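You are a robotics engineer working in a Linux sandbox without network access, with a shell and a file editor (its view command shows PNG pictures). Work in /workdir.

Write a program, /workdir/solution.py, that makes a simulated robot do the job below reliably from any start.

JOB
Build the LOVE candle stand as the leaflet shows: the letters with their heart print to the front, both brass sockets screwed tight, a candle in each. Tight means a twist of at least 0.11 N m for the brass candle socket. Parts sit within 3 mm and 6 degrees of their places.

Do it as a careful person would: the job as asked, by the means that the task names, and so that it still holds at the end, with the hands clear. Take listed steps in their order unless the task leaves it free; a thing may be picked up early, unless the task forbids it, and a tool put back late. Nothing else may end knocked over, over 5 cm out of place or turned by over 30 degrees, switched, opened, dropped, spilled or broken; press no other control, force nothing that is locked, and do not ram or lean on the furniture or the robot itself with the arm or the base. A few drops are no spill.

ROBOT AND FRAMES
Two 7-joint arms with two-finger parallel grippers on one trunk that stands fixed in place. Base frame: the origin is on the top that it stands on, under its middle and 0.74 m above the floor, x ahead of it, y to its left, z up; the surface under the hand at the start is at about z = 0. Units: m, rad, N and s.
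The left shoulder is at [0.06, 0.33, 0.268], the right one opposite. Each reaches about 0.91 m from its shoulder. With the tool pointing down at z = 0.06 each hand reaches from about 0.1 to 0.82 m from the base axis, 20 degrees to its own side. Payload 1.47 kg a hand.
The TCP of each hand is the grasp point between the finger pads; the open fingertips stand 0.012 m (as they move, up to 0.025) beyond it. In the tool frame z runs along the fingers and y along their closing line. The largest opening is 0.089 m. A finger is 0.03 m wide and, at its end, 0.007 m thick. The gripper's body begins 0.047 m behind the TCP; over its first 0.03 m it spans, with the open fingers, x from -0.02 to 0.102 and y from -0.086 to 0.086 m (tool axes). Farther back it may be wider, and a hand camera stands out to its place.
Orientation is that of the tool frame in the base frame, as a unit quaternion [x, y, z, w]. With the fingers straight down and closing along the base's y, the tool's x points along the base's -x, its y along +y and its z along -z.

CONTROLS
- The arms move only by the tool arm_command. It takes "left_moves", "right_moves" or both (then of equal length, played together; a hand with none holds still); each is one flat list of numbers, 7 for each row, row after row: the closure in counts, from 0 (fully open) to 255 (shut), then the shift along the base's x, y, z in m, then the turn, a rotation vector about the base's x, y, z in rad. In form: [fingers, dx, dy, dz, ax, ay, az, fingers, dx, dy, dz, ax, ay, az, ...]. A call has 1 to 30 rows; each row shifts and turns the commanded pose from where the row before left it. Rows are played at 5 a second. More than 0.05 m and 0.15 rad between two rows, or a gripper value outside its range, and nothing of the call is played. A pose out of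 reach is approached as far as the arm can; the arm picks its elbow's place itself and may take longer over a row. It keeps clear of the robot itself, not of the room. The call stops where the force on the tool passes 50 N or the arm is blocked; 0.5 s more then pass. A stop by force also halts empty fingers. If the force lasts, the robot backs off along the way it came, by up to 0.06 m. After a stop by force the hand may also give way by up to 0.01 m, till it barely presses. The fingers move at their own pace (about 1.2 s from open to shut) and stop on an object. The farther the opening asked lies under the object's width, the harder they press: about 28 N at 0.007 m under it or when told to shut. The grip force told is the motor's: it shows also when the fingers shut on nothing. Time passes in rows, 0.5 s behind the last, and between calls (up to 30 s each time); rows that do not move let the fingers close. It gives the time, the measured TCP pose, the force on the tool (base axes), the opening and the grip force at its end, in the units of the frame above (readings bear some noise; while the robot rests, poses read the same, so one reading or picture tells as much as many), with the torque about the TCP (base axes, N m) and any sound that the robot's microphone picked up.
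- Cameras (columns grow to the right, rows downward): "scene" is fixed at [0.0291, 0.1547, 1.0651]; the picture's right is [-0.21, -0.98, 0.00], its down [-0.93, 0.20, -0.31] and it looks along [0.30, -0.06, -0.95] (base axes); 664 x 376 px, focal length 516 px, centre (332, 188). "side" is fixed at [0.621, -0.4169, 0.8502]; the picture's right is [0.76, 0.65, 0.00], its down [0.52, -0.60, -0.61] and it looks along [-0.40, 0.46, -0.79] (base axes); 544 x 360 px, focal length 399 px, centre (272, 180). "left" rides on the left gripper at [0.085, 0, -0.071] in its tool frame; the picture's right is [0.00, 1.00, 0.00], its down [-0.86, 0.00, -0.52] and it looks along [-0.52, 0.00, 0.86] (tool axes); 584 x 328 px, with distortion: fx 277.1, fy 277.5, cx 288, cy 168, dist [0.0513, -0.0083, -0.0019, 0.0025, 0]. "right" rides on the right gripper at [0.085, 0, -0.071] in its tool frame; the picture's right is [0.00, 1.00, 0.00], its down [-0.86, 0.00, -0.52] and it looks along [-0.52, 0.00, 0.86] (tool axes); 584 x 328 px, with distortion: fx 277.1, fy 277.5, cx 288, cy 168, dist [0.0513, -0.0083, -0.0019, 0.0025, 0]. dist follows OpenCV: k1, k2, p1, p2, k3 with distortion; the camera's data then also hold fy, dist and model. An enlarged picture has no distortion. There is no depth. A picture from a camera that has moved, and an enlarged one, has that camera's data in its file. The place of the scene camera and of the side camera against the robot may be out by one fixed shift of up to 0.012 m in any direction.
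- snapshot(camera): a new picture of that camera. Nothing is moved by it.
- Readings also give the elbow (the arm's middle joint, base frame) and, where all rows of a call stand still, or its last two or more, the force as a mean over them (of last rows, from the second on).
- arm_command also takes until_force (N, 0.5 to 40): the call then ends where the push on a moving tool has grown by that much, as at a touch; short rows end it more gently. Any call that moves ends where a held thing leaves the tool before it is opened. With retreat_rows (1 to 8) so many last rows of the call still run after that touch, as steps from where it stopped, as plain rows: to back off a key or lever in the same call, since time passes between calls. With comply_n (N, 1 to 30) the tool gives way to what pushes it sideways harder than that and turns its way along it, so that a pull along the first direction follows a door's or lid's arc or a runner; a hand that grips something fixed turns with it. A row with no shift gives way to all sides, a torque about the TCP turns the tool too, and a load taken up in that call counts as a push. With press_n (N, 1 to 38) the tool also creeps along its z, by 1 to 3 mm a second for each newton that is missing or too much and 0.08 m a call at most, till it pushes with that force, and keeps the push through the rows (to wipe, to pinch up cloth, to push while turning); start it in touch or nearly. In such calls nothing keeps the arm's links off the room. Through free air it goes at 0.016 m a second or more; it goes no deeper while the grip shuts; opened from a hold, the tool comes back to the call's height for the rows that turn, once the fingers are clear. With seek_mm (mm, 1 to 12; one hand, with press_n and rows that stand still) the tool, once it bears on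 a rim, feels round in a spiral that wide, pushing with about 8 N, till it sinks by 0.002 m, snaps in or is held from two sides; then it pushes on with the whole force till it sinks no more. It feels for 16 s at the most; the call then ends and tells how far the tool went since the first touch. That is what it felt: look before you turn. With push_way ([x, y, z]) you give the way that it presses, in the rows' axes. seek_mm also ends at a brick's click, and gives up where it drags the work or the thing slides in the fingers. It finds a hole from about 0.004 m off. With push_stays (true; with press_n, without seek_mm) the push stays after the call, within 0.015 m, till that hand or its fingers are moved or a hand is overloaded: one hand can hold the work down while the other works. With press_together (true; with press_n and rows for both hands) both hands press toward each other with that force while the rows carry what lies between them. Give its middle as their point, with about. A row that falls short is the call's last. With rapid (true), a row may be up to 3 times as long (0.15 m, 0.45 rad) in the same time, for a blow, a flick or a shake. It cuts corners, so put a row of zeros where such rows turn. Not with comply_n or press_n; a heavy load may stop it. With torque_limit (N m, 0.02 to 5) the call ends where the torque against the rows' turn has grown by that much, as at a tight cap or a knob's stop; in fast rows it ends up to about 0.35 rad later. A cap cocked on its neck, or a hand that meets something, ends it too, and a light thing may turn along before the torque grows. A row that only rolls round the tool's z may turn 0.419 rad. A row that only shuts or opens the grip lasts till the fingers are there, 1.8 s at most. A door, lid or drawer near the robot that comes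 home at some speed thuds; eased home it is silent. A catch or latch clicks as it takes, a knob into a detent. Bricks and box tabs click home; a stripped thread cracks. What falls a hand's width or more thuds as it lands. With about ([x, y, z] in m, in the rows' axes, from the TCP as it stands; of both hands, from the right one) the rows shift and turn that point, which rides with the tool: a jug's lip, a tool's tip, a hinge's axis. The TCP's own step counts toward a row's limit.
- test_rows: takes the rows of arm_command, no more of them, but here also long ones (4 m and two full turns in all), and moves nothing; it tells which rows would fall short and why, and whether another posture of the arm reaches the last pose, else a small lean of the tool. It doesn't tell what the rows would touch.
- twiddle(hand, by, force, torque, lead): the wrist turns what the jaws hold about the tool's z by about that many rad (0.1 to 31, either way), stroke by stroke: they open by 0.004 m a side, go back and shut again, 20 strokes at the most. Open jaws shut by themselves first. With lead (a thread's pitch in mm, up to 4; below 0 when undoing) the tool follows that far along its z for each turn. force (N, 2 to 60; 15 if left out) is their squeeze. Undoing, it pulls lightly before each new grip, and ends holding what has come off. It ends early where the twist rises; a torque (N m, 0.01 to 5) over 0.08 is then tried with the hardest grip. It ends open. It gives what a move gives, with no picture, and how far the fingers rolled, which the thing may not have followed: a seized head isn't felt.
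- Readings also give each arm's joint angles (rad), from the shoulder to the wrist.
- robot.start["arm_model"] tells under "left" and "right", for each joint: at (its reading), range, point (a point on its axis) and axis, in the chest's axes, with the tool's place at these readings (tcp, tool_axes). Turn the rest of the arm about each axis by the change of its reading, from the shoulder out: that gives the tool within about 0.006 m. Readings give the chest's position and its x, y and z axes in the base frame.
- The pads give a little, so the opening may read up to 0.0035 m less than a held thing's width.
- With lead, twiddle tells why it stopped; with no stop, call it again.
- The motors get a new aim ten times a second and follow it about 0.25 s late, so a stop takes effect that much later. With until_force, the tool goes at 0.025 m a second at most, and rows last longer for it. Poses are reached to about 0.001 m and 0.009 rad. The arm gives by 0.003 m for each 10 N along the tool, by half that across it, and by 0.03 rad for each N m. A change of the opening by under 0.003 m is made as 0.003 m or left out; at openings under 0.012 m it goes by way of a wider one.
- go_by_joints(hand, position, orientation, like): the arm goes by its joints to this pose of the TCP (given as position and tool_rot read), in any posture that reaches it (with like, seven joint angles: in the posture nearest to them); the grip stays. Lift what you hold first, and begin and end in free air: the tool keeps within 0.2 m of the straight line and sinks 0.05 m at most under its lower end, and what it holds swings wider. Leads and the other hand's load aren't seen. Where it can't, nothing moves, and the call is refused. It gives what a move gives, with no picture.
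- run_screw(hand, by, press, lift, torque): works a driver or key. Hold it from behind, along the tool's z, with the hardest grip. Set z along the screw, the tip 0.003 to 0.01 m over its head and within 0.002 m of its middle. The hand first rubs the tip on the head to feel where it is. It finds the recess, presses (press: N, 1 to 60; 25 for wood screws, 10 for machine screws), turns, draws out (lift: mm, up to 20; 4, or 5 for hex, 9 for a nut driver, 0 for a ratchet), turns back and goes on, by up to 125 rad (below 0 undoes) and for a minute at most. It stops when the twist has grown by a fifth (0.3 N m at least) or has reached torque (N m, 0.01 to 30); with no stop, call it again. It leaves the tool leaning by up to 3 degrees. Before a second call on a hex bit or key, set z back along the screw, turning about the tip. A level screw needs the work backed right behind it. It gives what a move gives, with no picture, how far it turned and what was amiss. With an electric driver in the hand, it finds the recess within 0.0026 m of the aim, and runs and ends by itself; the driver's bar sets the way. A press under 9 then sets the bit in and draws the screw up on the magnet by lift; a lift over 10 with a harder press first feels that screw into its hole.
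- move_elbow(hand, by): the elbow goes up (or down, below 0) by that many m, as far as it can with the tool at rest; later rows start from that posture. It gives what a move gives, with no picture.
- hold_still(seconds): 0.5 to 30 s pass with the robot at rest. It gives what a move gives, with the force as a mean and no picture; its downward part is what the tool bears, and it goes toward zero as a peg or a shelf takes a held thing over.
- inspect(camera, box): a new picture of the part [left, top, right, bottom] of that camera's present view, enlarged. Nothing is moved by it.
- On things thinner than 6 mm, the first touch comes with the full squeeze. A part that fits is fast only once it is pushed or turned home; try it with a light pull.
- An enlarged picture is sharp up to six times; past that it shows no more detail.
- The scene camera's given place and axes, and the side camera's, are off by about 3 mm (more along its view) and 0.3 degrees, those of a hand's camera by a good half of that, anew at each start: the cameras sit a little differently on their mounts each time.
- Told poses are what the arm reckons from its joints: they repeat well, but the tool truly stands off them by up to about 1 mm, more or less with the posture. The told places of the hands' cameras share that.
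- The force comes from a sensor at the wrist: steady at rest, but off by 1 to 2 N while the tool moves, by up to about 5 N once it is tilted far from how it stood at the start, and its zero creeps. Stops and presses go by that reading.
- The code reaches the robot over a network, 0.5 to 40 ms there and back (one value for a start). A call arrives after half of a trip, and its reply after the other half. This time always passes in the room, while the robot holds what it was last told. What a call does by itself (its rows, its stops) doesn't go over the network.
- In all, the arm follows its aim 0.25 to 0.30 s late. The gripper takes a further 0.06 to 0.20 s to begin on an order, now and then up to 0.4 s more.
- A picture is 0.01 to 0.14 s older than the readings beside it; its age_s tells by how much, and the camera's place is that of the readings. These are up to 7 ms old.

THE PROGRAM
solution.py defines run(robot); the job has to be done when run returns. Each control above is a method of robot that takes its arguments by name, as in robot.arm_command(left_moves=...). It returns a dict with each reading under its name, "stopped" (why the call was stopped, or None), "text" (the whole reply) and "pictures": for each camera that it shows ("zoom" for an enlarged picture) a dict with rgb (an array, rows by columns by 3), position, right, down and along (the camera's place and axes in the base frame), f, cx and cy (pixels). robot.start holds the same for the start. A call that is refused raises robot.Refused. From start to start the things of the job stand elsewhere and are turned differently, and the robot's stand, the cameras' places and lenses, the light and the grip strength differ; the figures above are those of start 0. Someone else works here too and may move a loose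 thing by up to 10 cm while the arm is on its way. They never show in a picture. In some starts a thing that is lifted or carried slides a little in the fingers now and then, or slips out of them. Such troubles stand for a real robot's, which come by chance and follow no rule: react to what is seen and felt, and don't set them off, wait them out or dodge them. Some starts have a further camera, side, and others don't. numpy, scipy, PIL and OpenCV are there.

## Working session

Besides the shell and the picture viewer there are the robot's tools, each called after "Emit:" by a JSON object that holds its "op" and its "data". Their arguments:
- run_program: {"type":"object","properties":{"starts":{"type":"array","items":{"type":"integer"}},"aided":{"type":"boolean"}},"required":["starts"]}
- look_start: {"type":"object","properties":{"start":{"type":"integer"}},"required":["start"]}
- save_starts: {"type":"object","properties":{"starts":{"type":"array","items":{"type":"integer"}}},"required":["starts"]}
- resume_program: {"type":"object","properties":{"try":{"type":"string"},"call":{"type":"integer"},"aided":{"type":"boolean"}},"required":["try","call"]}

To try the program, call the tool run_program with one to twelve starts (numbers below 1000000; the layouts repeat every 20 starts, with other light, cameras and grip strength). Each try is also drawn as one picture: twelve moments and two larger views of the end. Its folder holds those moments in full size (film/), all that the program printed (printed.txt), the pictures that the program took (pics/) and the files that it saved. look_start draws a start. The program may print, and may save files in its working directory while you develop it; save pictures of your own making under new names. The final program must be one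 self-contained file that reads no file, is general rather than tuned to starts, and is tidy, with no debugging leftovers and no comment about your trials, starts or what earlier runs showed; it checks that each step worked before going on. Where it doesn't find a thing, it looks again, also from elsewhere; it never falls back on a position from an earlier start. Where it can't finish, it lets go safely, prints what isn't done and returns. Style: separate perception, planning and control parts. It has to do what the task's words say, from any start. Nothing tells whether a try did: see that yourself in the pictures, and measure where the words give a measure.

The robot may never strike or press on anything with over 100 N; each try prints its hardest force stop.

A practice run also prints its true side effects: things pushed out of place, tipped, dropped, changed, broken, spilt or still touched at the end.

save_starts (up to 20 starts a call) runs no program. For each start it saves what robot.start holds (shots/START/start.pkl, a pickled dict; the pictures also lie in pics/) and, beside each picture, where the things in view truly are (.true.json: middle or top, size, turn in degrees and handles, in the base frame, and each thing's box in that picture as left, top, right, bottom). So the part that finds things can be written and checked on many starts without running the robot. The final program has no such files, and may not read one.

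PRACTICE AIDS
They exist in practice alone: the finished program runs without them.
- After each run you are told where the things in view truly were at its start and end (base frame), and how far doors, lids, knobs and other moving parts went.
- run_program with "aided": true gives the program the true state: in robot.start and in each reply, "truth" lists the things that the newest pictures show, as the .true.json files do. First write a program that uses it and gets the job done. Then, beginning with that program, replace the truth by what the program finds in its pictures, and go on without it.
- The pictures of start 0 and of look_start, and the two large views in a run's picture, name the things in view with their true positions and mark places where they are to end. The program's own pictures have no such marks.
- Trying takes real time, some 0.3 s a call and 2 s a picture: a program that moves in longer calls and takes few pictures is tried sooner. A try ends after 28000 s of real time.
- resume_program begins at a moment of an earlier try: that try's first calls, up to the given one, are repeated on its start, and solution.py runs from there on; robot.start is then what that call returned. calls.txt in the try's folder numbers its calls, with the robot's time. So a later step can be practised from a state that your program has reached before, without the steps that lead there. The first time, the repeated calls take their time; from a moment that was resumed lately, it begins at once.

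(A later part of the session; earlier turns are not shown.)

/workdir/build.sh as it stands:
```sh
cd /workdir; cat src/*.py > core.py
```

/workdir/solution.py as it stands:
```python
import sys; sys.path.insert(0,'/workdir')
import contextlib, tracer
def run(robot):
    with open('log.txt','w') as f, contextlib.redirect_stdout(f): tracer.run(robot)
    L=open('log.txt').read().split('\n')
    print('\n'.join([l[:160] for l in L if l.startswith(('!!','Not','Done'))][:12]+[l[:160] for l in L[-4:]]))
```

```bash
cd /workdir && cat src/i_survey.py src/j_job.py; cat tracer.py sabot.py
```

```text
# =============================================================================
# The job: looking about
# =============================================================================

TABLE = ((0.10, 0.62), (-0.62, 0.64))
BEHIND = ((0.40, 0.90), (-0.50, 0.50))


class Surveyor:
    """Takes the hands' cameras about the table, and keeps the scene up to date."""

    def __init__(self, robot, hands, scene):
        self.robot, self.hands, self.scene = robot, hands, scene

    def hands_for(self, point):
        """Both hands, first the one on whose side of the stand the point lies."""
        return sorted(self.hands, key=lambda hand: hand.outward * (self.scene.stand.pose[1, 3] - point[1]))

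    def make_room_for(self, hand):
        for other in self.hands:
            if other is not hand:
                other.wait_aside()

    def tour(self, hand, point, sides):
        """Takes the hand from one viewpoint on a point to the next."""
        self.make_room_for(hand)
        hand.set_opening(FULL_OPENING)
        for tool in viewpoints(hand.kinematics, hand.mount, hand.obstacles(), point, 0.3, sides):
            hand.travel(tool)
            yield tool

    def overview(self):
        """Pictures of the whole table, two by each hand."""
        views = []
        for hand in self.hands:
            hand.set_opening(FULL_OPENING)
            hand.wait_aside()
            views.append(hand.look())
        for hand in self.hands:
            hand.travel(shift(0.45, 0.1 * hand.outward, 0.30) @ pointing_down(np.pi + 0.5 * hand.outward))
            views.append(hand.look())
            hand.wait_aside()
        return views

    def find_fixtures(self):
        scene, views = self.scene, self.overview()
        stands = identify(views, [STAND], lambda shape: [shift(z=STAND_TOP)], TABLE, [], 0.3)
        if not stands:
            raise Setback("the stand is not to be seen")
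        if scene.stand and abs(wrap(yaw_of(stands[0].pose) - yaw_of(scene.stand.pose))) > np.pi / 2:
            stands[0].pose = stands[0].pose @ turn(z=np.pi)
        scene.stand = stands[0]
        scene.fixtures = identify(views, BOARDS, lambda shape: [shift(z=BOARD_TOP)], TABLE, stands, 0.35)
        above = View(self.robot.snapshot(camera="scene")["pictures"]["scene"])
        scene.fixtures += identify(views + [above], [LEAFLET], lambda shape: [np.eye(4)], BEHIND, [], 0.35)
        left = self.hands[0].kinematics
        left.elbow_room = max(left.elbow_room, scene.far_corner()[1] - 0.13)

    def calibrate_camera(self, hand):
        """Turns the hand over the stand to learn how its camera sits, and just how the stand lies."""
        self.make_room_for(hand)
        stand, views = self.scene.stand, []
        over = shift(*stand.pose[:2, 3], 0.16)
        for side in (-1.6, -0.55, 0.55, 1.6):
            hand.travel(over @ pointing_down(hand.kinematics.bearing(over) + np.pi + side))
            views.append(hand.look())
        error, seen = max((calibrate(views, stand.pose @ turn(z=yaw)) for yaw in (0, np.pi)),
                          key=lambda result: result[1].support)
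        if seen.support < 0.8:
            raise Setback("the stand does not show clearly")
        hand.mount_error, hand.calibrated, stand.pose = error, True, seen.pose

    @staticmethod
    def look_closer(hand, seen, views, spread, blockers):
        """Fits a thing again, with an enlarged picture of it added to the views."""
        close = hand.look(seen.middle, 1.3 * seen.shape.radius)
        seen = fit(views + [close], *seen, spread, 2 * MM, blockers, shift(*seen.middle))
        return max(seen, Sighting(*seen, [close], blockers), key=lambda s: s.support)

    def review_seats(self):
        """Looks at the stand from two sides, and notes which parts are in their seats."""
        scene, stand, views = self.scene, self.scene.stand, []
        hand = max(self.hands, key=lambda h: h.outward * (stand.pose[1, 3] - 0.05))
        square = wrap(2 * (yaw_of(stand.pose) + np.pi / 2 - hand.kinematics.bearing(stand.pose))) / 2
        sides = square + np.array([-0.4, 0.4, 0.0, -0.8, 0.8])
        for _ in itertools.islice(self.tour(hand, stand.middle + 0.04 * UP, sides), 2):
            views += [hand.look(carry(stand.pose, (x, 0, 0.04)), 0.1) for x in (-0.09, 0.09)]
        hand.refit(stand, views, ON_TABLE)
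        before, scene.filled = scene.filled, []
        for seat in before + [seat for seat in SEATS if seat not in before][:1]:
            blockers = [stand] + [Thing(other.shape, scene.seat_pose(other)) for other in before if other is not seat]
            guesses = [raised(scene.seat_pose(seat), rise) for rise in (0, 2 * MM, THREAD_LENGTH)]
            seen = max((fit(views, seat.shape, guess, IN_SEAT, 2 * MM, blockers)
                        for guess in guesses[:3 if seat.shape is SOCKET else 1]), key=lambda s: s.support)
            if 0.3 < seen.support < 0.65:
                seen = self.look_closer(hand, seen, views, IN_SEAT, blockers)
            if seen.support < (0.45 if seat in before else 0.55) or not scene.is_in(seat, seen):
                continue
            if seat.shape is SOCKET and seat not in before:
                scene.loose.append(Thing(SOCKET, shift(*seen.pose[:3, 3])))
            elif seat.shape.name in "OV" and print_faces_front(views, *seen, blockers) is False:
                scene.loose.append(Thing(seat.shape, scene.seat_pose(seat) @ turn(z=np.pi)))
            else:
                scene.filled.append(seat)

    def examine(self, point, reach, shapes, fallen=False, most_views=5):
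        """Looks at a place from several sides for missing parts of these shapes: upright ones, or fallen ones too."""
        def rests_of(shape):
            return upright_rests(shape) + (fallen_rests(shape) if fallen else [])

        scene, hand, views = self.scene, self.hands_for(point)[0], []
        area, rocking = tuple((c - reach, c + reach) for c in point[:2]), 0.3 * fallen
        for _ in itertools.islice(self.tour(hand, point, (-0.7, 0.7, 0.0, 1.6, -1.6)), most_views):
            views.append(hand.look(point, 1.3 * reach))
            wanted = [shape for shape in scene.missing() if shape in shapes] * (len(views) > 1)
            for part in identify(views, wanted, rests_of, area, scene.things(), 0.4, rocking):
                if fallen or part.support < 0.7:
                    spread = (2 * MM, 2 * MM, 3 * MM * fallen, 0.045 * fallen, 0.045 * fallen, 0.05)
                    part = self.look_closer(hand, part, views, spread, scene.things())
                if part.support > 0.6:
                    self.admit(part, views)
            if not any(shape in shapes for shape in scene.missing()):
                return

    def admit(self, part, views):
        """Adds a part to the scene; an upright O or V only once its printed side is known."""
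        if tilt_of(part.pose) < 0.05:
            part.pose = placed(*part.pose[:3, 3], yaw_of(part.pose))
            front = part.shape.name not in "OV" or print_faces_front(views, *part, self.scene.things())
            if front is None:
                return
            part.pose = part.pose @ turn(z=0 if front else np.pi)
        self.scene.loose.append(part)

    def sweep(self, shape, place):
        """Searches the table for a part, in ever wider circles about the place where it went astray."""
        scene = self.scene
        ys = [thing.middle[1] for thing in scene.boards() + [scene.stand]]
        grid = itertools.product(np.arange(0.16, 0.56, 0.13), np.arange(min(ys) - 0.15, max(ys) + 0.2, 0.15), [0.02])
        for point in [np.r_[place[:2], 0.02]] + sorted(map(np.array, grid), key=lambda p: np.linalg.norm(p - place)):
            if shape in scene.missing():
                self.examine(point, 0.1, [shape], fallen=True, most_views=3)

    def survey(self, place):
        """Finds everything anew. The place is where a part has last gone astray, if any has."""
        scene = self.scene
        self.find_fixtures()
        scene.loose = []
        if all(hand.calibrated for hand in self.hands):
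            self.review_seats()
        for hand in self.hands:
            if not hand.calibrated:
                self.calibrate_camera(hand)
        for board in scene.boards():
            shapes = list(LETTERS.values()) if board.shape is LETTER_BOARD else [SOCKET, CANDLE]
            if any(shape in shapes for shape in scene.missing()):
                self.examine(board.middle + 0.04 * UP, 0.11, shapes)
        for shape in dict.fromkeys(scene.missing()):
            self.sweep(shape, scene.stand.middle if place is None else place)


# =============================================================================
# The job: building the stand
# =============================================================================

class Job:
    ROUNDS = 14

    def __init__(self, robot):
        readings, self.scene = dict(robot.start), Scene()
        self.hands = [Hand(robot, readings, side, self.scene) for side in ("left", "right")]
        self.surveyor, self.refused = Surveyor(robot, self.hands, self.scene), robot.Refused
        self.attempts = collections.Counter()

    def stand_aside(self, part):
        """Stands a part upright on a free spot, or brings it a step nearer to that, and looks how it rests."""
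        def plan_by(hand):
            obstacles = hand.obstacles([part])
            spots = free_spots(self.scene, hand.kinematics, obstacles)
            plan = plan_righting(hand.kinematics, obstacles, part, spots)
            return plan.cost + 2 * self.attempts[part.shape, hand], plan, hand

        _, plan, hand = min(map(plan_by, self.surveyor.hands_for(part.middle)), key=lambda option: option[0])
        if plan.grasp is None:
            raise Setback(f"the {part.shape.name} is out of reach", part.middle)
        self.attempts[part.shape, hand] += 1
        self.surveyor.make_room_for(hand)
        part.pose = plan.source
        hand.take_fallen(part, plan.grasp)
        hand.lift()
        part = hand.set_down(plan.target)
        hand.withdraw()
        self.surveyor.sweep(part.shape, part.middle)

    def stand_up_fallen(self):
        for _ in range(8):
            fallen = [part for part in self.scene.loose if tilt_of(part.pose) > 0.05]
            if not fallen:
                return
            self.stand_aside(fallen[0])
        raise Setback(f"the {fallen[0].shape.name} does not stay upright")

    def plan_for(self, seat, part):
        """The transfer of an upright part to the seat, the hand for it and, for a socket, the arc to turn it in."""
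        goal, options = self.scene.seat_pose(seat), []
        for hand in self.surveyor.hands_for(part.middle):
            obstacles, targets, arc = hand.obstacles([part]), alike(seat.shape, goal), None
            if seat.shape is SOCKET:
                arc = screwing_arc(hand.kinematics, obstacles, (goal @ SOCKET_GRASP.tool)[:3, 3])
                targets = [placed(*goal[:3, 3], arc[0])] if arc else []
            plan = plan_transfer(hand.kinematics, obstacles, part, targets, upright_grasps(seat.shape))
            reaching_over = len(options) * (0.5 + 3 * hand.kinematics.by_wall)
            plan = plan._replace(cost=plan.cost + reaching_over + self.attempts[seat, hand])
            options.append((plan, hand, part, arc))
            if plan.cost < 1.0:
                break
        return min(options, key=lambda option: option[0].cost)

    def choose(self, seat):
        """The best plan for a seat. While there is none, it stands aside what may be in the way, or else the part."""
        def room_left_by(other):
            return 0.1 if other is part else min(gap(other.pose, pose) for pose in (part.pose, scene.seat_pose(seat)))

        scene = self.scene
        for _ in range(4):
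            parts = [part for part in scene.loose if part.shape is seat.shape]
            parts = [part for part in parts if scene.is_in(seat, part)] or parts
            if not parts:
                raise Setback(f"the {seat.name} is not to be seen")
            plan, hand, part, arc = min((self.plan_for(seat, part) for part in parts), key=lambda p: p[0].cost)
            if plan.grasp is not None:
                return plan, hand, part, arc
            self.stand_aside(min(scene.loose, key=room_left_by))
            self.stand_up_fallen()
        raise Setback(f"the {seat.name} is out of reach")

    def fill(self, seat):
        scene, (plan, hand, part, arc) = self.scene, self.choose(seat)
        started = seat.shape is SOCKET and scene.is_in(seat, part)
        self.attempts[seat, hand] += 1
        self.surveyor.make_room_for(hand)
        part.pose = at_height(plan.target, part.pose[2, 3]) if started else plan.source
        turned = inverse(scene.seat_pose(seat)) @ plan.target
        hand.take(part, plan.grasp)
        if not started:
            hand.lift()
            hand.carry_to(seat, turned)
            hand.put_in(seat, turned)
        if arc:
            hand.screw(seat, *arc)
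        else:
            hand.let_go()
            hand.check_seat(seat)
        scene.filled.append(seat)

    def undone(self):
        return [seat for seat in SEATS if seat not in self.scene.filled]

    def build(self):
        """Works through the seats in rounds. After a setback it frees its hands and looks at everything anew."""
        place, setbacks = None, collections.Counter()
        for _ in range(self.ROUNDS):
            try:
                for hand in self.hands:
                    part = hand.withdraw()
                    place = place if part is None else part.middle
                self.surveyor.survey(place)
                self.stand_up_fallen()
                for seat in self.undone():
                    self.fill(seat)
                self.surveyor.review_seats()
                if not self.undone():
                    return
            except (Setback, self.refused) as setback:
                print(f"Setback: {setback}.")
                place = place if getattr(setback, "place", None) is None else setback.place
                setbacks[str(setback), len(self.undone())] += 1
                if max(setbacks.values()) == 4:
                    return

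    def finish(self):
        """Leaves both hands empty and clear of the things, and reports."""
        for step in [hand.withdraw for hand in self.hands] + [hand.wait_aside for hand in self.hands]:
            try:
                step()
            except (Setback, self.refused) as setback:
                print(f"Setback: {setback}.")
        print("Not done: " + ", ".join(seat.name for seat in self.undone()) if self.undone() else "Done.")


def run(robot):
    job = Job(robot)
    try:
        job.build()
    finally:
        job.finish()
"""dev-only tracing: wraps the core with logs and overlay pictures"""
import core, pickle, traceback, time, os
from dev import *
LOG=[]; N=[0]; VIEWS={}
def log(*a): print(*a,flush=True)
def short(T): return f'({T[0,3]*1e3:.1f} {T[1,3]*1e3:.1f} {T[2,3]*1e3:.1f} y{np.degrees(yaw_of(T)):.1f} t{np.degrees(tilt_of(T)):.1f})'
def pack(v):
    k=id(v)
    if k not in VIEWS: VIEWS[k]=(v,len(VIEWS))
    return VIEWS[k][1]
def dump():
    vs=[dict(jpg=cv2.imencode('.png',v.rgb)[1],told=v.told,pose=v.pose,focal=v.focal,centre=v.centre,dist=v.distortion,hand=[(getattr(v,'op',89),b[1]) for b in map(tuple,v.blockers)]) for v,_ in VIEWS.values()]
    pickle.dump((vs,LOG),open('trace.pkl','wb'))
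_look=core.Arm.look
class Spy:
    def __init__(s,r): s.r=r; s.truth=None; s.start=r.start; s.Refused=r.Refused
    def __getattr__(s,n):
        f=getattr(s.r,n)
        def g(**k):
            x=f(**k)
            if n in('snapshot','inspect'): s.truth=x.get('truth')
            return x
        return g
SEEN={}
def truth_log(h):
    for t in h.robot.truth or []:
        c=np.array(t.get('middle',t.get('centre',[0,0,0])),float); n=t['name']
        if h.load and np.linalg.norm(c-h.held.middle)<0.04 and ('socket' in n)==(h.load.shape is SOCKET) and 'stand' not in n and 'board' not in n:
            log('    true in hand',n[-8:],(carry(inverse(h.tool),c)*1e3).round(1),'est',(carry(h.load.pose,h.load.shape.middle)*1e3).round(1),{k:v for k,v in t.items() if k in('size',) or 'turn' in k or 'tilt' in k})
def look(self,*a):
    v=_look(self,*a); truth_log(self); v.op=round(self.opening/MM); pack(v); return v
core.Arm.look=look
DEPTH=[0]
_fit=core.fit
def fit_(views,shape,guess,spread,reach=3*MM,blockers=(),pivot=None,start=None):
    r=_fit(views,shape,guess,spread,reach,blockers,pivot,start)
    if not DEPTH[0]:
        P=guess if pivot is None else pivot; d=inverse(P)@r.pose@inverse(guess)@P
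        LOG.append(dict(kind='fit',views=[pack(v) for v in views],shape=shape.name,guess=guess,pose=r.pose,support=r.support,spread=spread,reach=reach,pivot=pivot,blockers=[(s.name,p) for s,p in blockers]))
        log(f'   fit#{len(LOG)-1} {shape.name} s{r.support:.2f} {short(r.pose)} d',(d[:3,3]*1e3).round(1),np.degrees(rotvec(d)).round(1))
    return r
core.fit=fit_
_search=core.search
def search_(views,shape,rests,area,blockers=(),**k):
    DEPTH[0]+=1; t=time.time()
    try: r=_search(views,shape,rests,area,blockers,**k)
    finally: DEPTH[0]-=1
    LOG.append(dict(kind='search',views=[pack(v) for v in views],shape=shape.name,rests=rests,area=area,kw=k,pose=r[0].pose if r else None,all=[(x.pose,x.support) for x in r],blockers=[(s.name,p) for s,p in blockers]))
    log(f'   search#{len(LOG)-1} {shape.name} {time.time()-t:.0f}s',*[f's{x.support:.2f}{short(x.pose)}' for x in r[:3]])
    return r
core.search=search_
_cal=core.calibrate
def cal(*a,**k):
    r=_cal(*a,**k); log(f'   cal s{r[1].support:.2f}',short(r[1].pose),(r[0][:3,3]*1e3).round(1),rotvec(r[0]).round(4)); return r
core.calibrate=cal
def wrapm(cls,name):
    f=getattr(cls,name)
    def g(self,*a,**k):
        h=self if isinstance(self,core.Arm) else self.hands[0]
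        try: r=f(self,*a,**k)
        except core.Setback as e:
            if not getattr(e,'said',0): log('!! SETBACK in',name,e); e.said=1
            raise
        if isinstance(self,core.Arm):
            log(f' {name} t{h.readings["time_s"]:.0f} {h.side[0]} tool({h.tool[0,3]*1e3:.1f} {h.tool[1,3]*1e3:.1f} {h.tool[2,3]*1e3:.1f} h{np.degrees(heading_of(h.tool)):.0f}) w{h.opening*1e3:.1f} ey{h.elbow[1]:.2f} j4 {h.joints[3]:.2f}',('load'+short(h.held.pose)) if h.load else '',r if isinstance(r,(bool,float,str)) else '')
        else: log(f'== {name} t{h.readings["time_s"]:.0f}',getattr(a[0],'name','') if a else '')
        return r
    setattr(cls,name,g)
_order=core.Arm._order
ELB=[0,0]
def order(self,control,**k):
    def c(**k):
        reply=control(**k); self.readings['truth']=reply.get('truth')
        for l in reply['text'].split('\n'):
            if not (l.startswith(('left_','right_','chest','time_s','truth','head pan','stops so far','hardest press')) or 'allow a turn' in l or 'as much as was asked' in l or 'amount asked' in l or not l.strip()): log('!! |' if 'leant' in l or 'blocked' in l else '    |',l[:230])
        ELB[0]=max(ELB[0],reply['left_elbow'][1]-HANDS['left'].kinematics.elbow_room) if 'left' in HANDS else 0
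        if 'like' in k:
            d=np.abs(np.array(reply[self.side+'_joint angles'])-k['like']).max()
            if d>0.15: log('!! posture off',self.side,np.round(k['like'],2),reply[self.side+'_joint angles'])
        if self.side+'_moves' in k and 'like' not in k:
            K=self.kinematics; q=np.array(reply[self.side+'_joint angles']); rows=np.reshape(k[self.side+'_moves'],(-1,7)); T=self.aim; P=[]
            for r in rows: T=frame((turn(*r[4:])@T)[:3,:3],T[:3,3]+r[1:4]); P.append(T)
            if not reply['stopped']:
                p=K.trace(self.joints,P)[-1]; d=np.linalg.norm(K.forward(p)[1]-K.forward(q)[1])
                if d>0.05: log('!! elbow repicked',self.side,self.joints.round(2),'pred',p.round(2),'got',q.round(2),K.forward(p)[1].round(2),K.forward(q)[1].round(2))
        return reply
    HANDS[self.side]=self
    return _order(self,c,**k)
HANDS={}
core.Arm._order=order
for n in ('take','take_fallen','set_down','lift','carry_to','put_in','lower','gauge','screw','let_go','check_seat','feel_down','steady_twist','go_by_joints','withdraw'): wrapm(core.Hand,n)
for n in ('fill','stand_aside'): wrapm(core.Job,n)
for n in ('survey','review_seats','examine','sweep'): wrapm(core.Surveyor,n)
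_swing=core.swing
def swing_(*a):
    r=_swing(*a)
    if r is None or a[-1] is not None: log('!! swing', 'none' if r is None else 'with load',a[0].outward,a[2][:3,3].round(2),a[3].round(2),'->',a[4][:3,3].round(2),a[0].posture(a[4])[0].round(2))
    return r
core.swing=swing_
def run(robot):
    try: core.run(Spy(robot))
    except Exception: log(traceback.format_exc())
    dump(); log('max left elbow over room %.3f'%ELB[0],'t',HANDS['left'].readings['time_s']); 
    for _ in range(0): log('.')
"""dev-only: makes the hand drop parts on the way"""
import core, tracer, numpy as np
from core import *
def install(robot, share=0.5):
    rng=np.random.default_rng(int(abs(robot.start['right_position'][0])*1e4+abs(robot.start['left_position'][1])*1e5+robot.start['pictures']['left']['rgb'].sum()%1000))
    todo={s for s in SEATS if rng.random()<share}; armed=[None]
    _carry=core.Hand.carry_to; _follow=core.Arm.follow
    def carry_to(self,seat,turned):
        if seat in todo: todo.discard(seat); armed[0]=seat
        return _carry(self,seat,turned)
    def follow(self,poses,**o):
        if armed[0] and self.load and len(poses)>3:
            seat=armed[0]; armed[0]=None; k=int(rng.integers(1,len(poses)))
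            _follow(self,poses[:k],**o); c=self.closure; w=self.opening
            tracer.log('!! DROP',seat.name,f'{k}/{len(poses)}',self.held.middle.round(3))
            self.set_opening(w+0.006); self.rest(3); self.set_opening(0); self.rest(3)
            return _follow(self,poses[k:],**o)
        return _follow(self,poses,**o)
    core.Hand.carry_to=carry_to; core.Arm.follow=follow
```

```bash
cd /workdir && cp -r src src_w6 && sh build.sh && cat t_near.py && (OMP_NUM_THREADS=1 python t_near.py 0 1 2 3 4 5 6 7 8 9 > tmp/n1.txt 2>&1 & OMP_NUM_THREADS=1 python t_near.py 10 11 12 13 14 15 16 17 18 19 > tmp/n2.txt 2>&1; wait); cat tmp/n1.txt tmp/n2.txt
```

```text
from t_right import *
np.set_printoptions(precision=2,suppress=True,linewidth=200)
def one(s):
    job=setup(s); sc=job.scene; o=f'{s:2d} room {job.hands[0].kinematics.elbow_room:.2f} '; X=''
    for seat in SEATS:
        parts=[p for p in sc.loose if p.shape is seat.shape]
        pl,h,part,arc=min((job.plan_for(seat,p) for p in parts),key=lambda p:p[0].cost)
        o+=f' {h.side[0]}{pl.cost:.1f}'+(f'/{np.degrees(arc[1]):.0f}' if arc else '')
        if pl.grasp is None: o+=' NONE'; break
        K=h.kinematics
        for tag,T in (('from',pl.source@pl.grasp.tool),('to',pl.target@pl.grasp.tool)):
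            q=K.posture(T)[0]
            path=K.trace(q,between(T,raised(T,0.16),stride=0.01)); E=[K.forward(j)[1][1] for j in path]
            if (K.by_wall and (path[:,3].max()>2.99 or max(E)>K.elbow_room)) or (pl.cost>2 and (K.by_wall or seat.shape is not SOCKET)) or (not K.by_wall and not seat.shape.walls):
                X+=f'\n    {seat.name[:9]:9} {h.side[0]} {tag} {T[:2,3]} lean {np.pi-tilt_of(T):.2f} h{np.degrees(heading_of(T)):.0f} q{q} j4max {path[:,3].max():.2f} ey {min(E):.2f}..{max(E):.2f}'
        sc.loose.remove(part); sc.filled.append(seat)
    return o+X
if __name__=='__main__':
    with Pool(2) as p:
        for o in p.imap(one,[int(a) for a in sys.argv[1:]] or range(20)): print(o,flush=True)
 0 room 0.57  r1.0/225 r0.5/225 l0.1 l0.5 l0.5 l0.5 r0.3 r0.0
 1 room 0.46  r2.1/225 r4.5/225 l0.1 r1.9 l0.4 l1.1 r0.0 r0.0
    letter O  r from [0.24 0.28] lean 0.00 h-111 q[ 0.77  0.92  0.75  1.42 -0.67  1.07  0.44] j4max 1.42 ey -0.14..-0.13
    letter O  r to [0.33 0.  ] lean 0.00 h-78 q[ 0.88  0.14  0.01  2.39 -0.    0.61 -0.89] j4max 2.39 ey -0.32..-0.26
 2 room 0.40  r0.5/225 r1.0/225 l0.3 r0.7 l0.4 r2.3 r0.0 r0.0
    letter L  l to [0.21 0.05] lean 0.00 h128 q[ 1.07 -0.18 -0.01  2.78 -0.    0.55  0.16] j4max 2.78 ey 0.33..0.42
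    letter O  r from [0.24 0.21] lean 0.00 h-83 q[ 0.71  0.64  0.61  1.81 -0.47  0.85 -0.15] j4max 1.81 ey -0.21..-0.17
    letter O  r to [ 0.25 -0.  ] lean 0.00 h-52 q[ 1.2   0.01 -0.16  2.56  0.    0.57 -1.2 ] j4max 2.56 ey -0.37..-0.28
    letter E  r from [0.23 0.31] lean 0.50 h-83 q[ 0.64  0.79  0.67  1.83 -0.65  0.27 -0.05] j4max 1.84 ey -0.21..-0.16
    letter E  r to [ 0.33 -0.09] lean 0.50 h-52 q[ 0.62  0.01 -0.12  2.57  0.72  0.8  -2.31] j4max 2.57 ey -0.36..-0.30
 3 room 0.51  r0.6/165 r2.5/210 l0.1 r1.2 l0.3 r3.7 r0.0 r0.0
    letter O  r from [0.27 0.3 ] lean 0.50 h-70 q[ 0.59  0.81  0.67  1.77 -0.23  0.36 -0.7 ] j4max 1.77 ey -0.21..-0.17
    letter O  r to [0.27 0.06] lean 0.50 h-79 q[ 1.29  0.09 -0.24  2.52  1.21  0.37 -1.83] j4max 2.56 ey -0.37..-0.26
    letter E  r from [0.23 0.39] lean 0.50 h-70 q[ 0.76  1.1   0.77  1.32 -0.56  0.57 -0.44] j4max 1.32 ey -0.13..-0.11
    letter E  r to [ 0.29 -0.05] lean 0.50 h-79 q[ 0.8  -0.12 -0.04  2.75  1.1   0.47 -2.  ] j4max 2.77 ey -0.39..-0.32
 4 room 0.47  r0.6/195 r0.7/225 l0.1 r1.7 l0.3 l1.9 r0.0 r0.0
    letter O  r from [0.24 0.3 ] lean 0.50 h-100 q[ 0.71  0.73  0.57  1.85 -0.95  0.26  0.54] j4max 1.87 ey -0.22..-0.16
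    letter O  r to [ 0.27 -0.03] lean 0.50 h106 q[ 1.44  0.21 -0.3   2.29 -0.3   1.06  2.63] j4max 2.29 ey -0.30..-0.22
    letter E  l from [0.26 0.4 ] lean 0.25 h80 q[-0.82 -0.48  0.41  3.    0.53  0.82 -2.63] j4max 3.00 ey 0.18..0.25
 5 room 0.51  r0.2/225 r0.3/225 l0.1 l0.6 l0.4 l0.5 r0.0 r0.0
 6 room 0.38  r0.5/225 r0.6/210 l0.0 l0.4 l0.3 l1.1 r0.0 r0.0
    letter E  l from [0.29 0.31] lean 0.00 h90 q[-0.63 -0.7   0.97  3.02  0.86  0.77 -2.06] j4max 3.02 ey 0.16..0.20
 7 room 0.56  r0.1/150 r0.2/225 l0.2 l0.3 l0.4 l0.8 r0.1 r0.0
 8 room 0.48  r0.5/150 r1.3/210 l0.2 r2.2 l0.3 l1.7 r0.1 r0.2
    letter O  r from [0.24 0.31] lean 0.25 h-90 q[ 0.82  0.8   0.57  1.6  -0.52  0.64  0.01] j4max 1.60 ey -0.17..-0.13
    letter O  r to [0.26 0.07] lean 0.25 h-72 q[ 1.29  0.13 -0.22  2.45  0.51  0.44 -1.26] j4max 2.45 ey -0.34..-0.25
    letter E  l from [0.24 0.41] lean 0.25 h90 q[-1.02 -0.59  0.53  3.04  0.65  0.89 -2.65] j4max 3.04 ey 0.14..0.21
 9 room 0.43  r0.8/225 r1.7/225 l0.0 r1.3 l0.3 r3.0 r0.0 r0.0
    letter O  r from [0.24 0.26] lean 0.50 h-90 q[ 0.75  0.6   0.48  2.05 -0.39  0.1  -0.1 ] j4max 2.06 ey -0.24..-0.17
    letter O  r to [0.27 0.04] lean 0.50 h-81 q[ 0.93  0.03  0.12  2.6   1.23  0.32 -1.84] j4max 2.63 ey -0.37..-0.28
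    letter E  r from [0.24 0.36] lean 0.25 h-90 q[ 0.89  0.98  0.61  1.3  -0.59  0.79  0.02] j4max 1.30 ey -0.12..-0.10
    letter E  r to [ 0.28 -0.08] lean 0.25 h-81 q[ 0.93 -0.19 -0.13  2.82  0.47  0.4  -1.35] j4max 2.82 ey -0.41..-0.34
10 room 0.49  r0.9/225 r1.0/225 l0.1 l1.7 l0.4 l1.1 r0.0 r0.0
    letter O  l from [0.24 0.32] lean 0.50 h79 q[-0.67 -0.51  0.36  3.04  0.71  1.02 -2.65] j4max 3.04 ey 0.19..0.25
11 room 0.37  r0.1/225 r0.4/210 l0.0 l0.8 l0.3 l1.1 r0.0 r0.2
    letter L  l to [0.27 0.03] lean 0.00 h122 q[ 1.02 -0.02 -0.06  2.6  -0.    0.56 -0.05] j4max 2.60 ey 0.29..0.37
    letter E  l from [0.29 0.29] lean 0.00 h92 q[-0.51 -0.69  0.94  3.03  0.84  0.76 -1.91] j4max 3.03 ey 0.19..0.21
12 room 0.51  r0.2/225 r0.7/225 l0.1 l0.4 l0.3 l0.9 r0.0 r0.0
    letter E  l from [0.29 0.39] lean 0.00 h-78 q[-0.96 -0.61  0.92  3.    0.78  0.71  1.  ] j4max 3.00 ey 0.13..0.19
13 room 0.37  r0.5/225 r3.9/225 l0.0 l0.5 l0.7 r1.5 r0.0 r0.0
    letter L  l from [0.35 0.17] lean 0.00 h90 q[ 0.52 -0.1  -0.01  2.74 -0.    0.5  -1.06] j4max 2.74 ey 0.32..0.37
    letter E  r from [0.24 0.26] lean 0.50 h-90 q[ 0.74  0.6   0.48  2.05 -0.4   0.1  -0.09] j4max 2.06 ey -0.24..-0.17
    letter E  r to [ 0.36 -0.17] lean 0.50 h-76 q[ 0.67 -0.1  -0.41  2.69  0.78  0.69 -2.2 ] j4max 2.69 ey -0.39..-0.33
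14 room 0.37  r0.4/225 r0.9/180 l0.1 l0.4 l0.4 r1.3 r0.0 r0.0
    letter L  l from [0.35 0.16] lean 0.00 h92 q[ 0.7  -0.08 -0.16  2.72 -0.03  0.5  -0.97] j4max 2.72 ey 0.32..0.39
    letter V  l from [0.35 0.25] lean 0.00 h92 q[ 0.37 -0.21 -0.09  2.85 -0.04  0.5  -1.22] j4max 2.85 ey 0.34..0.38
    letter E  r from [0.24 0.24] lean 0.50 h-88 q[ 0.8   0.54  0.45  2.13 -0.06  0.07 -0.41] j4max 2.13 ey -0.25..-0.18
    letter E  r to [ 0.32 -0.19] lean 0.50 h-85 q[ 0.11 -0.28  0.13  2.88  0.93  0.69 -2.2 ] j4max 2.88 ey -0.33..-0.32
15 room 0.42  r0.4/225 r0.5/225 l0.1 l0.6 l0.4 l1.0 r0.0 r0.0
    letter E  l from [0.3  0.34] lean 0.00 h-95 q[-0.8  -0.65  0.97  3.    0.83  0.74  0.86] j4max 3.00 ey 0.15..0.19
16 room 0.46  r0.5/195 r0.5/225 l0.1 l0.7 l0.3 l0.8 r0.0 r0.0
17 room 0.38  r1.3/225 r0.3/225 l0.1 l0.4 l0.4 l0.9 r0.3 r0.0
    letter E  l from [0.3  0.31] lean 0.00 h-93 q[-0.57 -0.58  0.86  3.    0.72  0.68  1.12] j4max 3.00 ey 0.19..0.23
18 room 0.43  r0.6/225 r2.7/225 l0.1 l0.9 l0.4 l2.8 r0.0 r0.1
    letter E  l from [0.24 0.36] lean 0.50 h90 q[-0.82 -0.47  0.27  3.02  0.64  0.99 -2.65] j4max 3.02 ey 0.18..0.26
    letter E  l to [ 0.28 -0.07] lean 0.50 h85 q[ 1.72  0.17 -0.66  2.47  1.32  0.38 -1.79] j4max 2.53 ey 0.23..0.38
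19 room 0.41  r0.2/225 r0.3/225 l0.1 l0.5 l0.4 l1.1 r0.0 r0.0
    letter E  l from [0.29 0.34] lean 0.00 h91 q[-0.8  -0.71  1.01  3.01  0.89  0.79 -2.2 ] j4max 3.01 ey 0.14..0.18
```

```bash
cd /workdir && cp core.py solution.py
```

```text
(no output)
```

Emit:
{"op": "run_program", "data": {"starts": [1002,1003,1009,1013]}}

```text
start 1002: the program ran to its end; ended at 783 s after 512 calls; force stops 0; side effects: none; picture: runs/028_start1002/film.png
truly, at the start (base frame, m): letter stand middle [0.266, -0.029, 0.017], turned -52.0 degrees; block letter l middle [0.353, 0.221, 0.045], turned -83.0 degrees; block letter o middle [0.244, 0.206, 0.045], turned -83.0 degrees; block letter v middle [0.34, 0.32, 0.045], turned -83.0 degrees; block letter e middle [0.231, 0.306, 0.045], turned -83.0 degrees; battery taper candle middle [0.38, -0.313, 0.063], turned -84.0 degrees; battery taper candle middle [0.389, -0.403, 0.063], turned -84.0 degrees; brass candle socket middle [0.285, -0.323, 0.032], turned -84.0 degrees; brass candle socket middle [0.294, -0.413, 0.032], turned -84.0 degrees; leaflet middle [0.574, -0.013, 0.133], turned -90.0 degrees; candle board middle [0.335, -0.363, 0.008], turned -84.0 degrees; letter board middle [0.292, 0.264, 0.008], turned -83.0 degrees
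truly, at the end (base frame, m): letter stand middle [0.269, -0.031, 0.017], turned -52.0 degrees; block letter l middle [0.222, 0.043, 0.057], turned -52.0 degrees; block letter o middle [0.258, -0.004, 0.057], turned -52.0 degrees; block letter v middle [0.293, -0.049, 0.057], turned -52.0 degrees; block letter e middle [0.329, -0.095, 0.057], turned -52.0 degrees; battery taper candle middle [0.177, 0.088, 0.099], turned 50.0 degrees; battery taper candle middle [0.362, -0.149, 0.099], turned 8.0 degrees; brass candle socket middle [0.361, -0.15, 0.044], turned -148.0 degrees; brass candle socket middle [0.177, 0.088, 0.044], turned -137.0 degrees; candle board middle [0.335, -0.363, 0.008], turned -84.0 degrees; letter board middle [0.293, 0.264, 0.008], turned -83.0 degrees
Setback: the socket is not where it was.
Done.

start 1003: the program ran to its end; ended at 795 s after 566 calls; force stops 0; side effects: none; picture: runs/028_start1003/film.png
truly, at the start (base frame, m): letter stand middle [0.269, 0.029, 0.017], turned -79.0 degrees; block letter l middle [0.372, 0.336, 0.045], turned -70.0 degrees; block letter o middle [0.269, 0.298, 0.045], turned -70.0 degrees; block letter v middle [0.338, 0.43, 0.045], turned -70.0 degrees; block letter e middle [0.235, 0.393, 0.045], turned -70.0 degrees; battery taper candle middle [0.355, -0.209, 0.063], turned -90.0 degrees; battery taper candle middle [0.354, -0.299, 0.063], turned -90.0 degrees; brass candle socket middle [0.26, -0.208, 0.032], turned -90.0 degrees; brass candle socket middle [0.259, -0.298, 0.032], turned -90.0 degrees; leaflet middle [0.551, -0.008, 0.133], turned -88.0 degrees; candle board middle [0.304, -0.254, 0.008], turned -90.0 degrees; letter board middle [0.303,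 0.364, 0.008], turned -70.0 degrees
truly, at the end (base frame, m): letter stand middle [0.268, 0.022, 0.017], turned -79.0 degrees; block letter l middle [0.26, 0.109, 0.057], turned -79.0 degrees; block letter o middle [0.271, 0.052, 0.057], turned -79.0 degrees; block letter v middle [0.282, -0.005, 0.057], turned -80.0 degrees; block letter e middle [0.292, -0.062, 0.057], turned -79.0 degrees; battery taper candle middle [0.296, -0.125, 0.099], turned -43.0 degrees; battery taper candle middle [0.241, 0.169, 0.099], turned 2.0 degrees; brass candle socket middle [0.241, 0.17, 0.044], turned 175.0 degrees; brass candle socket middle [0.296, -0.125, 0.044], turned 169.0 degrees; letter board middle [0.303, 0.364, 0.008], turned -70.0 degrees; candle board middle [0.304, -0.254, 0.008], turned -91.0 degrees; leaflet middle [0.551, -0.008, 0.133], turned -88.0 degrees
Done.

start 1009: the program ran to its end; ended at 680 s after 467 calls; force stops 0; side effects: none; picture: runs/028_start1009/film.png
truly, at the start (base frame, m): letter stand middle [0.262, 0.009, 0.017], turned -81.0 degrees; block letter l middle [0.35, 0.26, 0.045], turned -90.0 degrees; block letter o middle [0.24, 0.26, 0.045], turned -90.0 degrees; block letter v middle [0.35, 0.36, 0.045], turned -90.0 degrees; block letter e middle [0.24, 0.36, 0.045], turned -90.0 degrees; battery taper candle middle [0.38, -0.287, 0.063], turned -100.0 degrees; battery taper candle middle [0.365, -0.376, 0.063], turned -100.0 degrees; brass candle socket middle [0.286, -0.271, 0.032], turned -100.0 degrees; brass candle socket middle [0.271, -0.36, 0.032], turned -100.0 degrees; leaflet middle [0.567, -0.037, 0.133], turned -91.0 degrees; candle board middle [0.323, -0.323, 0.008], turned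 -100.0 degrees; letter board middle [0.295, 0.31, 0.008], turned -90.0 degrees
truly, at the end (base frame, m): letter stand middle [0.261, 0.005, 0.017], turned -82.0 degrees; block letter l middle [0.257, 0.092, 0.057], turned -82.0 degrees; block letter o middle [0.265, 0.035, 0.057], turned -82.0 degrees; block letter v middle [0.273, -0.022, 0.057], turned -81.0 degrees; block letter e middle [0.281, -0.079, 0.057], turned -82.0 degrees; battery taper candle middle [0.282, -0.143, 0.099], turned -54.0 degrees; battery taper candle middle [0.24, 0.154, 0.099], turned 15.0 degrees; brass candle socket middle [0.24, 0.154, 0.044], turned -117.0 degrees; brass candle socket middle [0.282, -0.143, 0.044], turned 99.0 degrees; candle board middle [0.323, -0.323, 0.008], turned -100.0 degrees; letter board middle [0.295, 0.31, 0.008], turned -90.0 degrees; leaflet middle [0.567, -0.037, 0.133], turned -91.0 degrees
Done.

start 1013: the program ran to its end; ended at 689 s after 451 calls; force stops 0; side effects: none; picture: runs/028_start1013/film.png
truly, at the start (base frame, m): letter stand middle [0.332, -0.088, 0.017], turned -76.0 degrees; block letter l middle [0.35, 0.16, 0.045], turned -90.0 degrees; block letter o middle [0.24, 0.16, 0.045], turned -90.0 degrees; block letter v middle [0.35, 0.26, 0.045], turned -90.0 degrees; block letter e middle [0.24, 0.26, 0.045], turned -90.0 degrees; battery taper candle middle [0.345, -0.365, 0.063], turned -90.0 degrees; battery taper candle middle [0.345, -0.455, 0.063], turned -90.0 degrees; brass candle socket middle [0.253, -0.351, 0.032], turned 82.0 degrees; brass candle socket middle [0.269, -0.47, 0.032], turned 149.0 degrees; leaflet middle [0.558, -0.072, 0.133], turned -90.0 degrees; candle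 board middle [0.295, -0.41, 0.008], turned -90.0 degrees; letter board middle [0.295, 0.21, 0.008], turned -90.0 degrees
truly, at the end (base frame, m): letter stand middle [0.332, -0.092, 0.017], turned -76.0 degrees; block letter l middle [0.319, -0.006, 0.057], turned -77.0 degrees; block letter o middle [0.333, -0.063, 0.057], turned -76.0 degrees; block letter v middle [0.346, -0.118, 0.057], turned -77.0 degrees; block letter e middle [0.36, -0.175, 0.057], turned -77.0 degrees; battery taper candle middle [0.297, 0.053, 0.099], turned 24.0 degrees; battery taper candle middle [0.367, -0.238, 0.099], turned 36.0 degrees; brass candle socket middle [0.367, -0.238, 0.044], turned 16.0 degrees; brass candle socket middle [0.297, 0.054, 0.044], turned 105.0 degrees; candle board middle [0.295, -0.41, 0.008], turned -90.0 degrees; letter board middle [0.295, 0.21, 0.008], turned -90.0 degrees
Done.
```

View /workdir/runs/028_start1002/film.png

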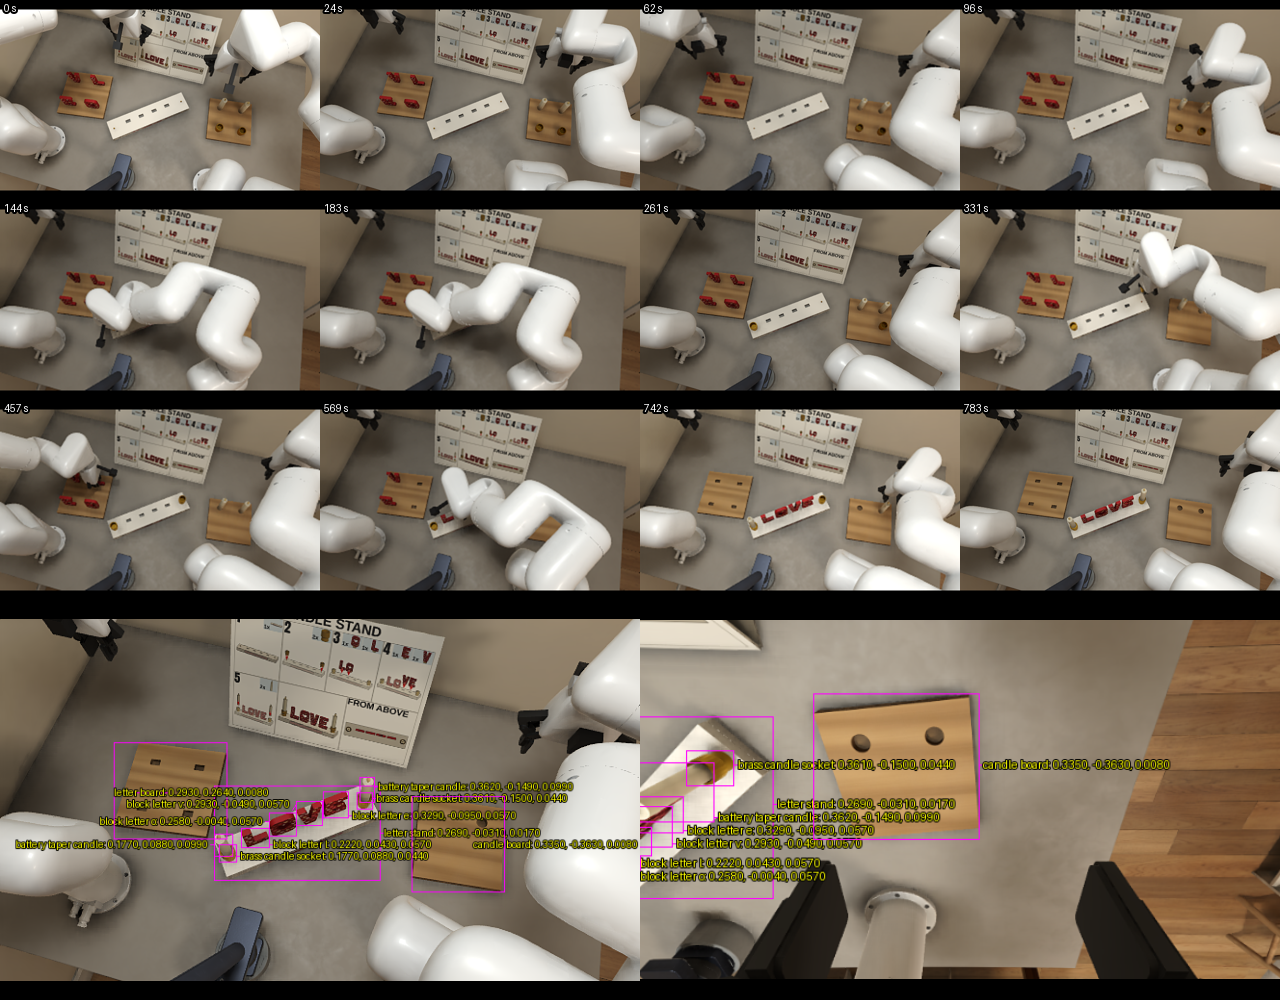

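```bash
cd /workdir && ls runs/028_start1002 | head -20; cat runs/028_start1002/printed.txt; sed -n 1,80p runs/028_start1002/calls.txt | cut -c1-150
```

```text
calls.txt
film
film.png
pics
printed.txt
solution.py
Setback: the socket is not where it was.
Done.
1 0.8 s arm_command
2 1.9 s arm_command
3 5.6 s go_by_joints
4 5.6 s snapshot
5 6.4 s arm_command
6 10.0 s go_by_joints
7 10.0 s snapshot
8 11.9 s go_by_joints
9 11.9 s snapshot
10 13.8 s go_by_joints
11 15.7 s go_by_joints
12 15.7 s snapshot
13 17.5 s go_by_joints
14 24.2 s snapshot
15 28.4 s go_by_joints
16 31.3 s go_by_joints
17 32.6 s arm_command
18 32.6 s snapshot
19 34.7 s go_by_joints
20 34.7 s snapshot
21 36.7 s go_by_joints
22 36.7 s snapshot
23 38.7 s go_by_joints
24 38.7 s snapshot
25 40.5 s arm_command
26 43.2 s go_by_joints
27 46.1 s go_by_joints
28 47.4 s arm_command
29 47.5 s snapshot
30 49.5 s go_by_joints
31 49.5 s snapshot
32 51.5 s go_by_joints
33 51.5 s snapshot
34 53.5 s go_by_joints
35 53.5 s snapshot
36 55.3 s arm_command
37 57.8 s go_by_joints
38 58.5 s arm_command
39 60.1 s go_by_joints
40 60.1 s inspect
41 62.3 s go_by_joints
42 62.4 s inspect
43 74.1 s go_by_joints
44 74.1 s inspect
45 78.3 s arm_command
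46 79.3 s go_by_joints
47 80.1 s arm_command
48 82.0 s go_by_joints
49 83.4 s arm_command
50 83.4 s inspect
51 85.6 s go_by_joints
52 85.6 s inspect
53 88.5 s inspect
54 88.5 s inspect
55 95.5 s arm_command
56 98.6 s go_by_joints
57 98.6 s inspect
58 100.8 s arm_command
59 100.8 s inspect
60 101.8 s arm_command
61 104.5 s arm_command
62 104.5 s inspect
63 106.1 s arm_command
64 106.2 s inspect
65 107.9 s arm_command
66 114.9 s arm_command
67 118.6 s arm_command
68 118.6 s inspect
69 118.7 s snapshot
70 119.9 s arm_command
71 126.4 s arm_command
72 128.0 s arm_command
73 128.0 s inspect
74 130.4 s arm_command
75 131.2 s arm_command
76 131.9 s arm_command
77 132.7 s arm_command
78 136.4 s arm_command
79 137.6 s arm_command
80 140.9 s arm_command
```

```bash
cd /workdir && sed -n 80,175p runs/028_start1002/calls.txt | tr '\n' ';' | cut -c1-3000; ls runs/028_start1002/pics | grep png | sed -n 1,60p | tr '\n' ' '; cat mont.py
```

```text
80 140.9 s arm_command;81 140.9 s inspect;82 142.0 s arm_command;83 143.3 s arm_command;84 144.1 s arm_command;85 144.8 s arm_command;86 145.6 s arm_command;87 149.7 s arm_command;88 151.6 s arm_command;89 154.9 s arm_command;90 154.9 s inspect;91 156.0 s arm_command;92 157.4 s arm_command;93 158.1 s arm_command;94 158.8 s arm_command;95 159.6 s arm_command;96 163.7 s arm_command;97 166.0 s arm_command;98 169.3 s arm_command;99 169.4 s inspect;100 170.4 s arm_command;101 171.7 s arm_command;102 172.4 s arm_command;103 173.2 s arm_command;104 173.9 s arm_command;105 178.0 s arm_command;106 179.9 s arm_command;107 183.4 s arm_command;108 183.4 s inspect;109 184.5 s arm_command;110 185.6 s arm_command;111 186.3 s arm_command;112 187.1 s arm_command;113 187.8 s arm_command;114 191.9 s arm_command;115 193.8 s arm_command;116 197.2 s arm_command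;117 197.2 s inspect;118 198.4 s arm_command;119 199.7 s arm_command;120 200.5 s arm_command;121 201.2 s arm_command;122 201.9 s arm_command;123 205.3 s arm_command;124 206.4 s arm_command;125 209.8 s arm_command;126 209.8 s inspect;127 210.9 s arm_command;128 211.8 s arm_command;129 213.1 s arm_command;130 213.9 s arm_command;131 214.6 s arm_command;132 215.3 s arm_command;133 218.6 s arm_command;134 219.3 s arm_command;135 220.1 s arm_command;136 220.8 s arm_command;137 221.5 s arm_command;138 222.3 s arm_command;139 223.0 s arm_command;140 223.8 s arm_command;141 224.5 s arm_command;142 225.6 s arm_command;143 227.4 s arm_command;144 227.4 s inspect;145 230.9 s arm_command;146 232.3 s arm_command;147 235.1 s go_by_joints;148 235.1 s inspect;149 237.4 s arm_command;150 237.4 s inspect;151 239.5 s arm_command;152 240.2 s arm_command;153 240.2 s snapshot;154 241.8 s arm_command;155 243.2 s arm_command;156 246.4 s go_by_joints;157 246.4 s snapshot;158 248.5 s go_by_joints;159 248.5 s snapshot;160 250.8 s go_by_joints;161 253.2 s go_by_joints;162 253.2 s snapshot;163 255.6 s go_by_joints;164 261.4 s snapshot;165 264.3 s arm_command;166 267.0 s go_by_joints;167 267.0 s inspect;168 267.0 s inspect;169 268.8 s go_by_joints;170 268.8 s inspect;171 268.8 s inspect;172 269.8 s arm_command;173 272.0 s go_by_joints;174 272.1 s inspect;175 274.2 s go_by_joints;
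000_left.png 000_right.png 000_scene.png 000_side.png 005_left.png 008_right.png 011_left.png 014_right.png 017_scene.png 022_left.png 024_left.png 027_left.png 029_left.png 035_right.png 038_right.png 040_right.png 042_right.png 048_zoom.png 051_zoom.png 054_zoom.png 061_zoom.png 064_zoom.png 065_zoom.png 066_zoom.png 070_zoom.png 073_zoom.png 076_zoom.png 079_zoom.png 084_zoom.png 085_right.png 090_zoom.png 099_zoom.png 110_zoom.png 120_zoom.png 131_zoom.png 141_zoom.png 151_zoom.png 170_zoom.png 175_zoom.png 177_zoom.png 180_left.png 185_right.png 187_left.png 190_right.png 192_scene.png 195_zoom.png 196_zoom.png 198_zoom.png 199_zoom.png 202_zoom.png 204_zoom.png 205_zoom.png 211_zoom.png 213_zoom.png 214_zoom.png 217_zoom.png 222_zoom.png 225_zoom.png 228_zoom.png 230_zoom.png import sys,cv2,numpy as np
out=sys.argv[1]; cols=int(sys.argv[2]); fs=sys.argv[3:]
ims=[cv2.imread(f) for f in fs]
h=max(i.shape[0] for i in ims); w=max(i.shape[1] for i in ims)
L=[]
for f,i in zip(fs,ims):
    c=np.zeros((h,w,3),np.uint8); c[:i.shape[0],:i.shape[1]]=i
    cv2.putText(c,f.split('/')[-1][:-4],(4,14),0,0.45,(0,255,255),1); L.append(c)
while len(L)%cols: L.append(L[0]*0)
cv2.imwrite(out,np.vstack([np.hstack(L[i:i+cols]) for i in range(0,len(L),cols)]))
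```

```bash
cd /workdir/runs/028_start1002/pics && python /workdir/mont.py /workdir/tmp/a.png 2 141_zoom.png 151_zoom.png 170_zoom.png 175_zoom.png 177_zoom.png 180_left.png; cat 170_zoom.json | head -50 | tr -d '\n '
```

```text
{"position":[0.2604,0.0829,0.1714],"right":[-0.0747,-0.9972,-0.0001],"down":[-0.8545,0.064,0.5156],"along":[-0.5141,0.0386,-0.8569],"f":423.5,"cx":287.5,"cy":145.3,"age_s":0.028}
```

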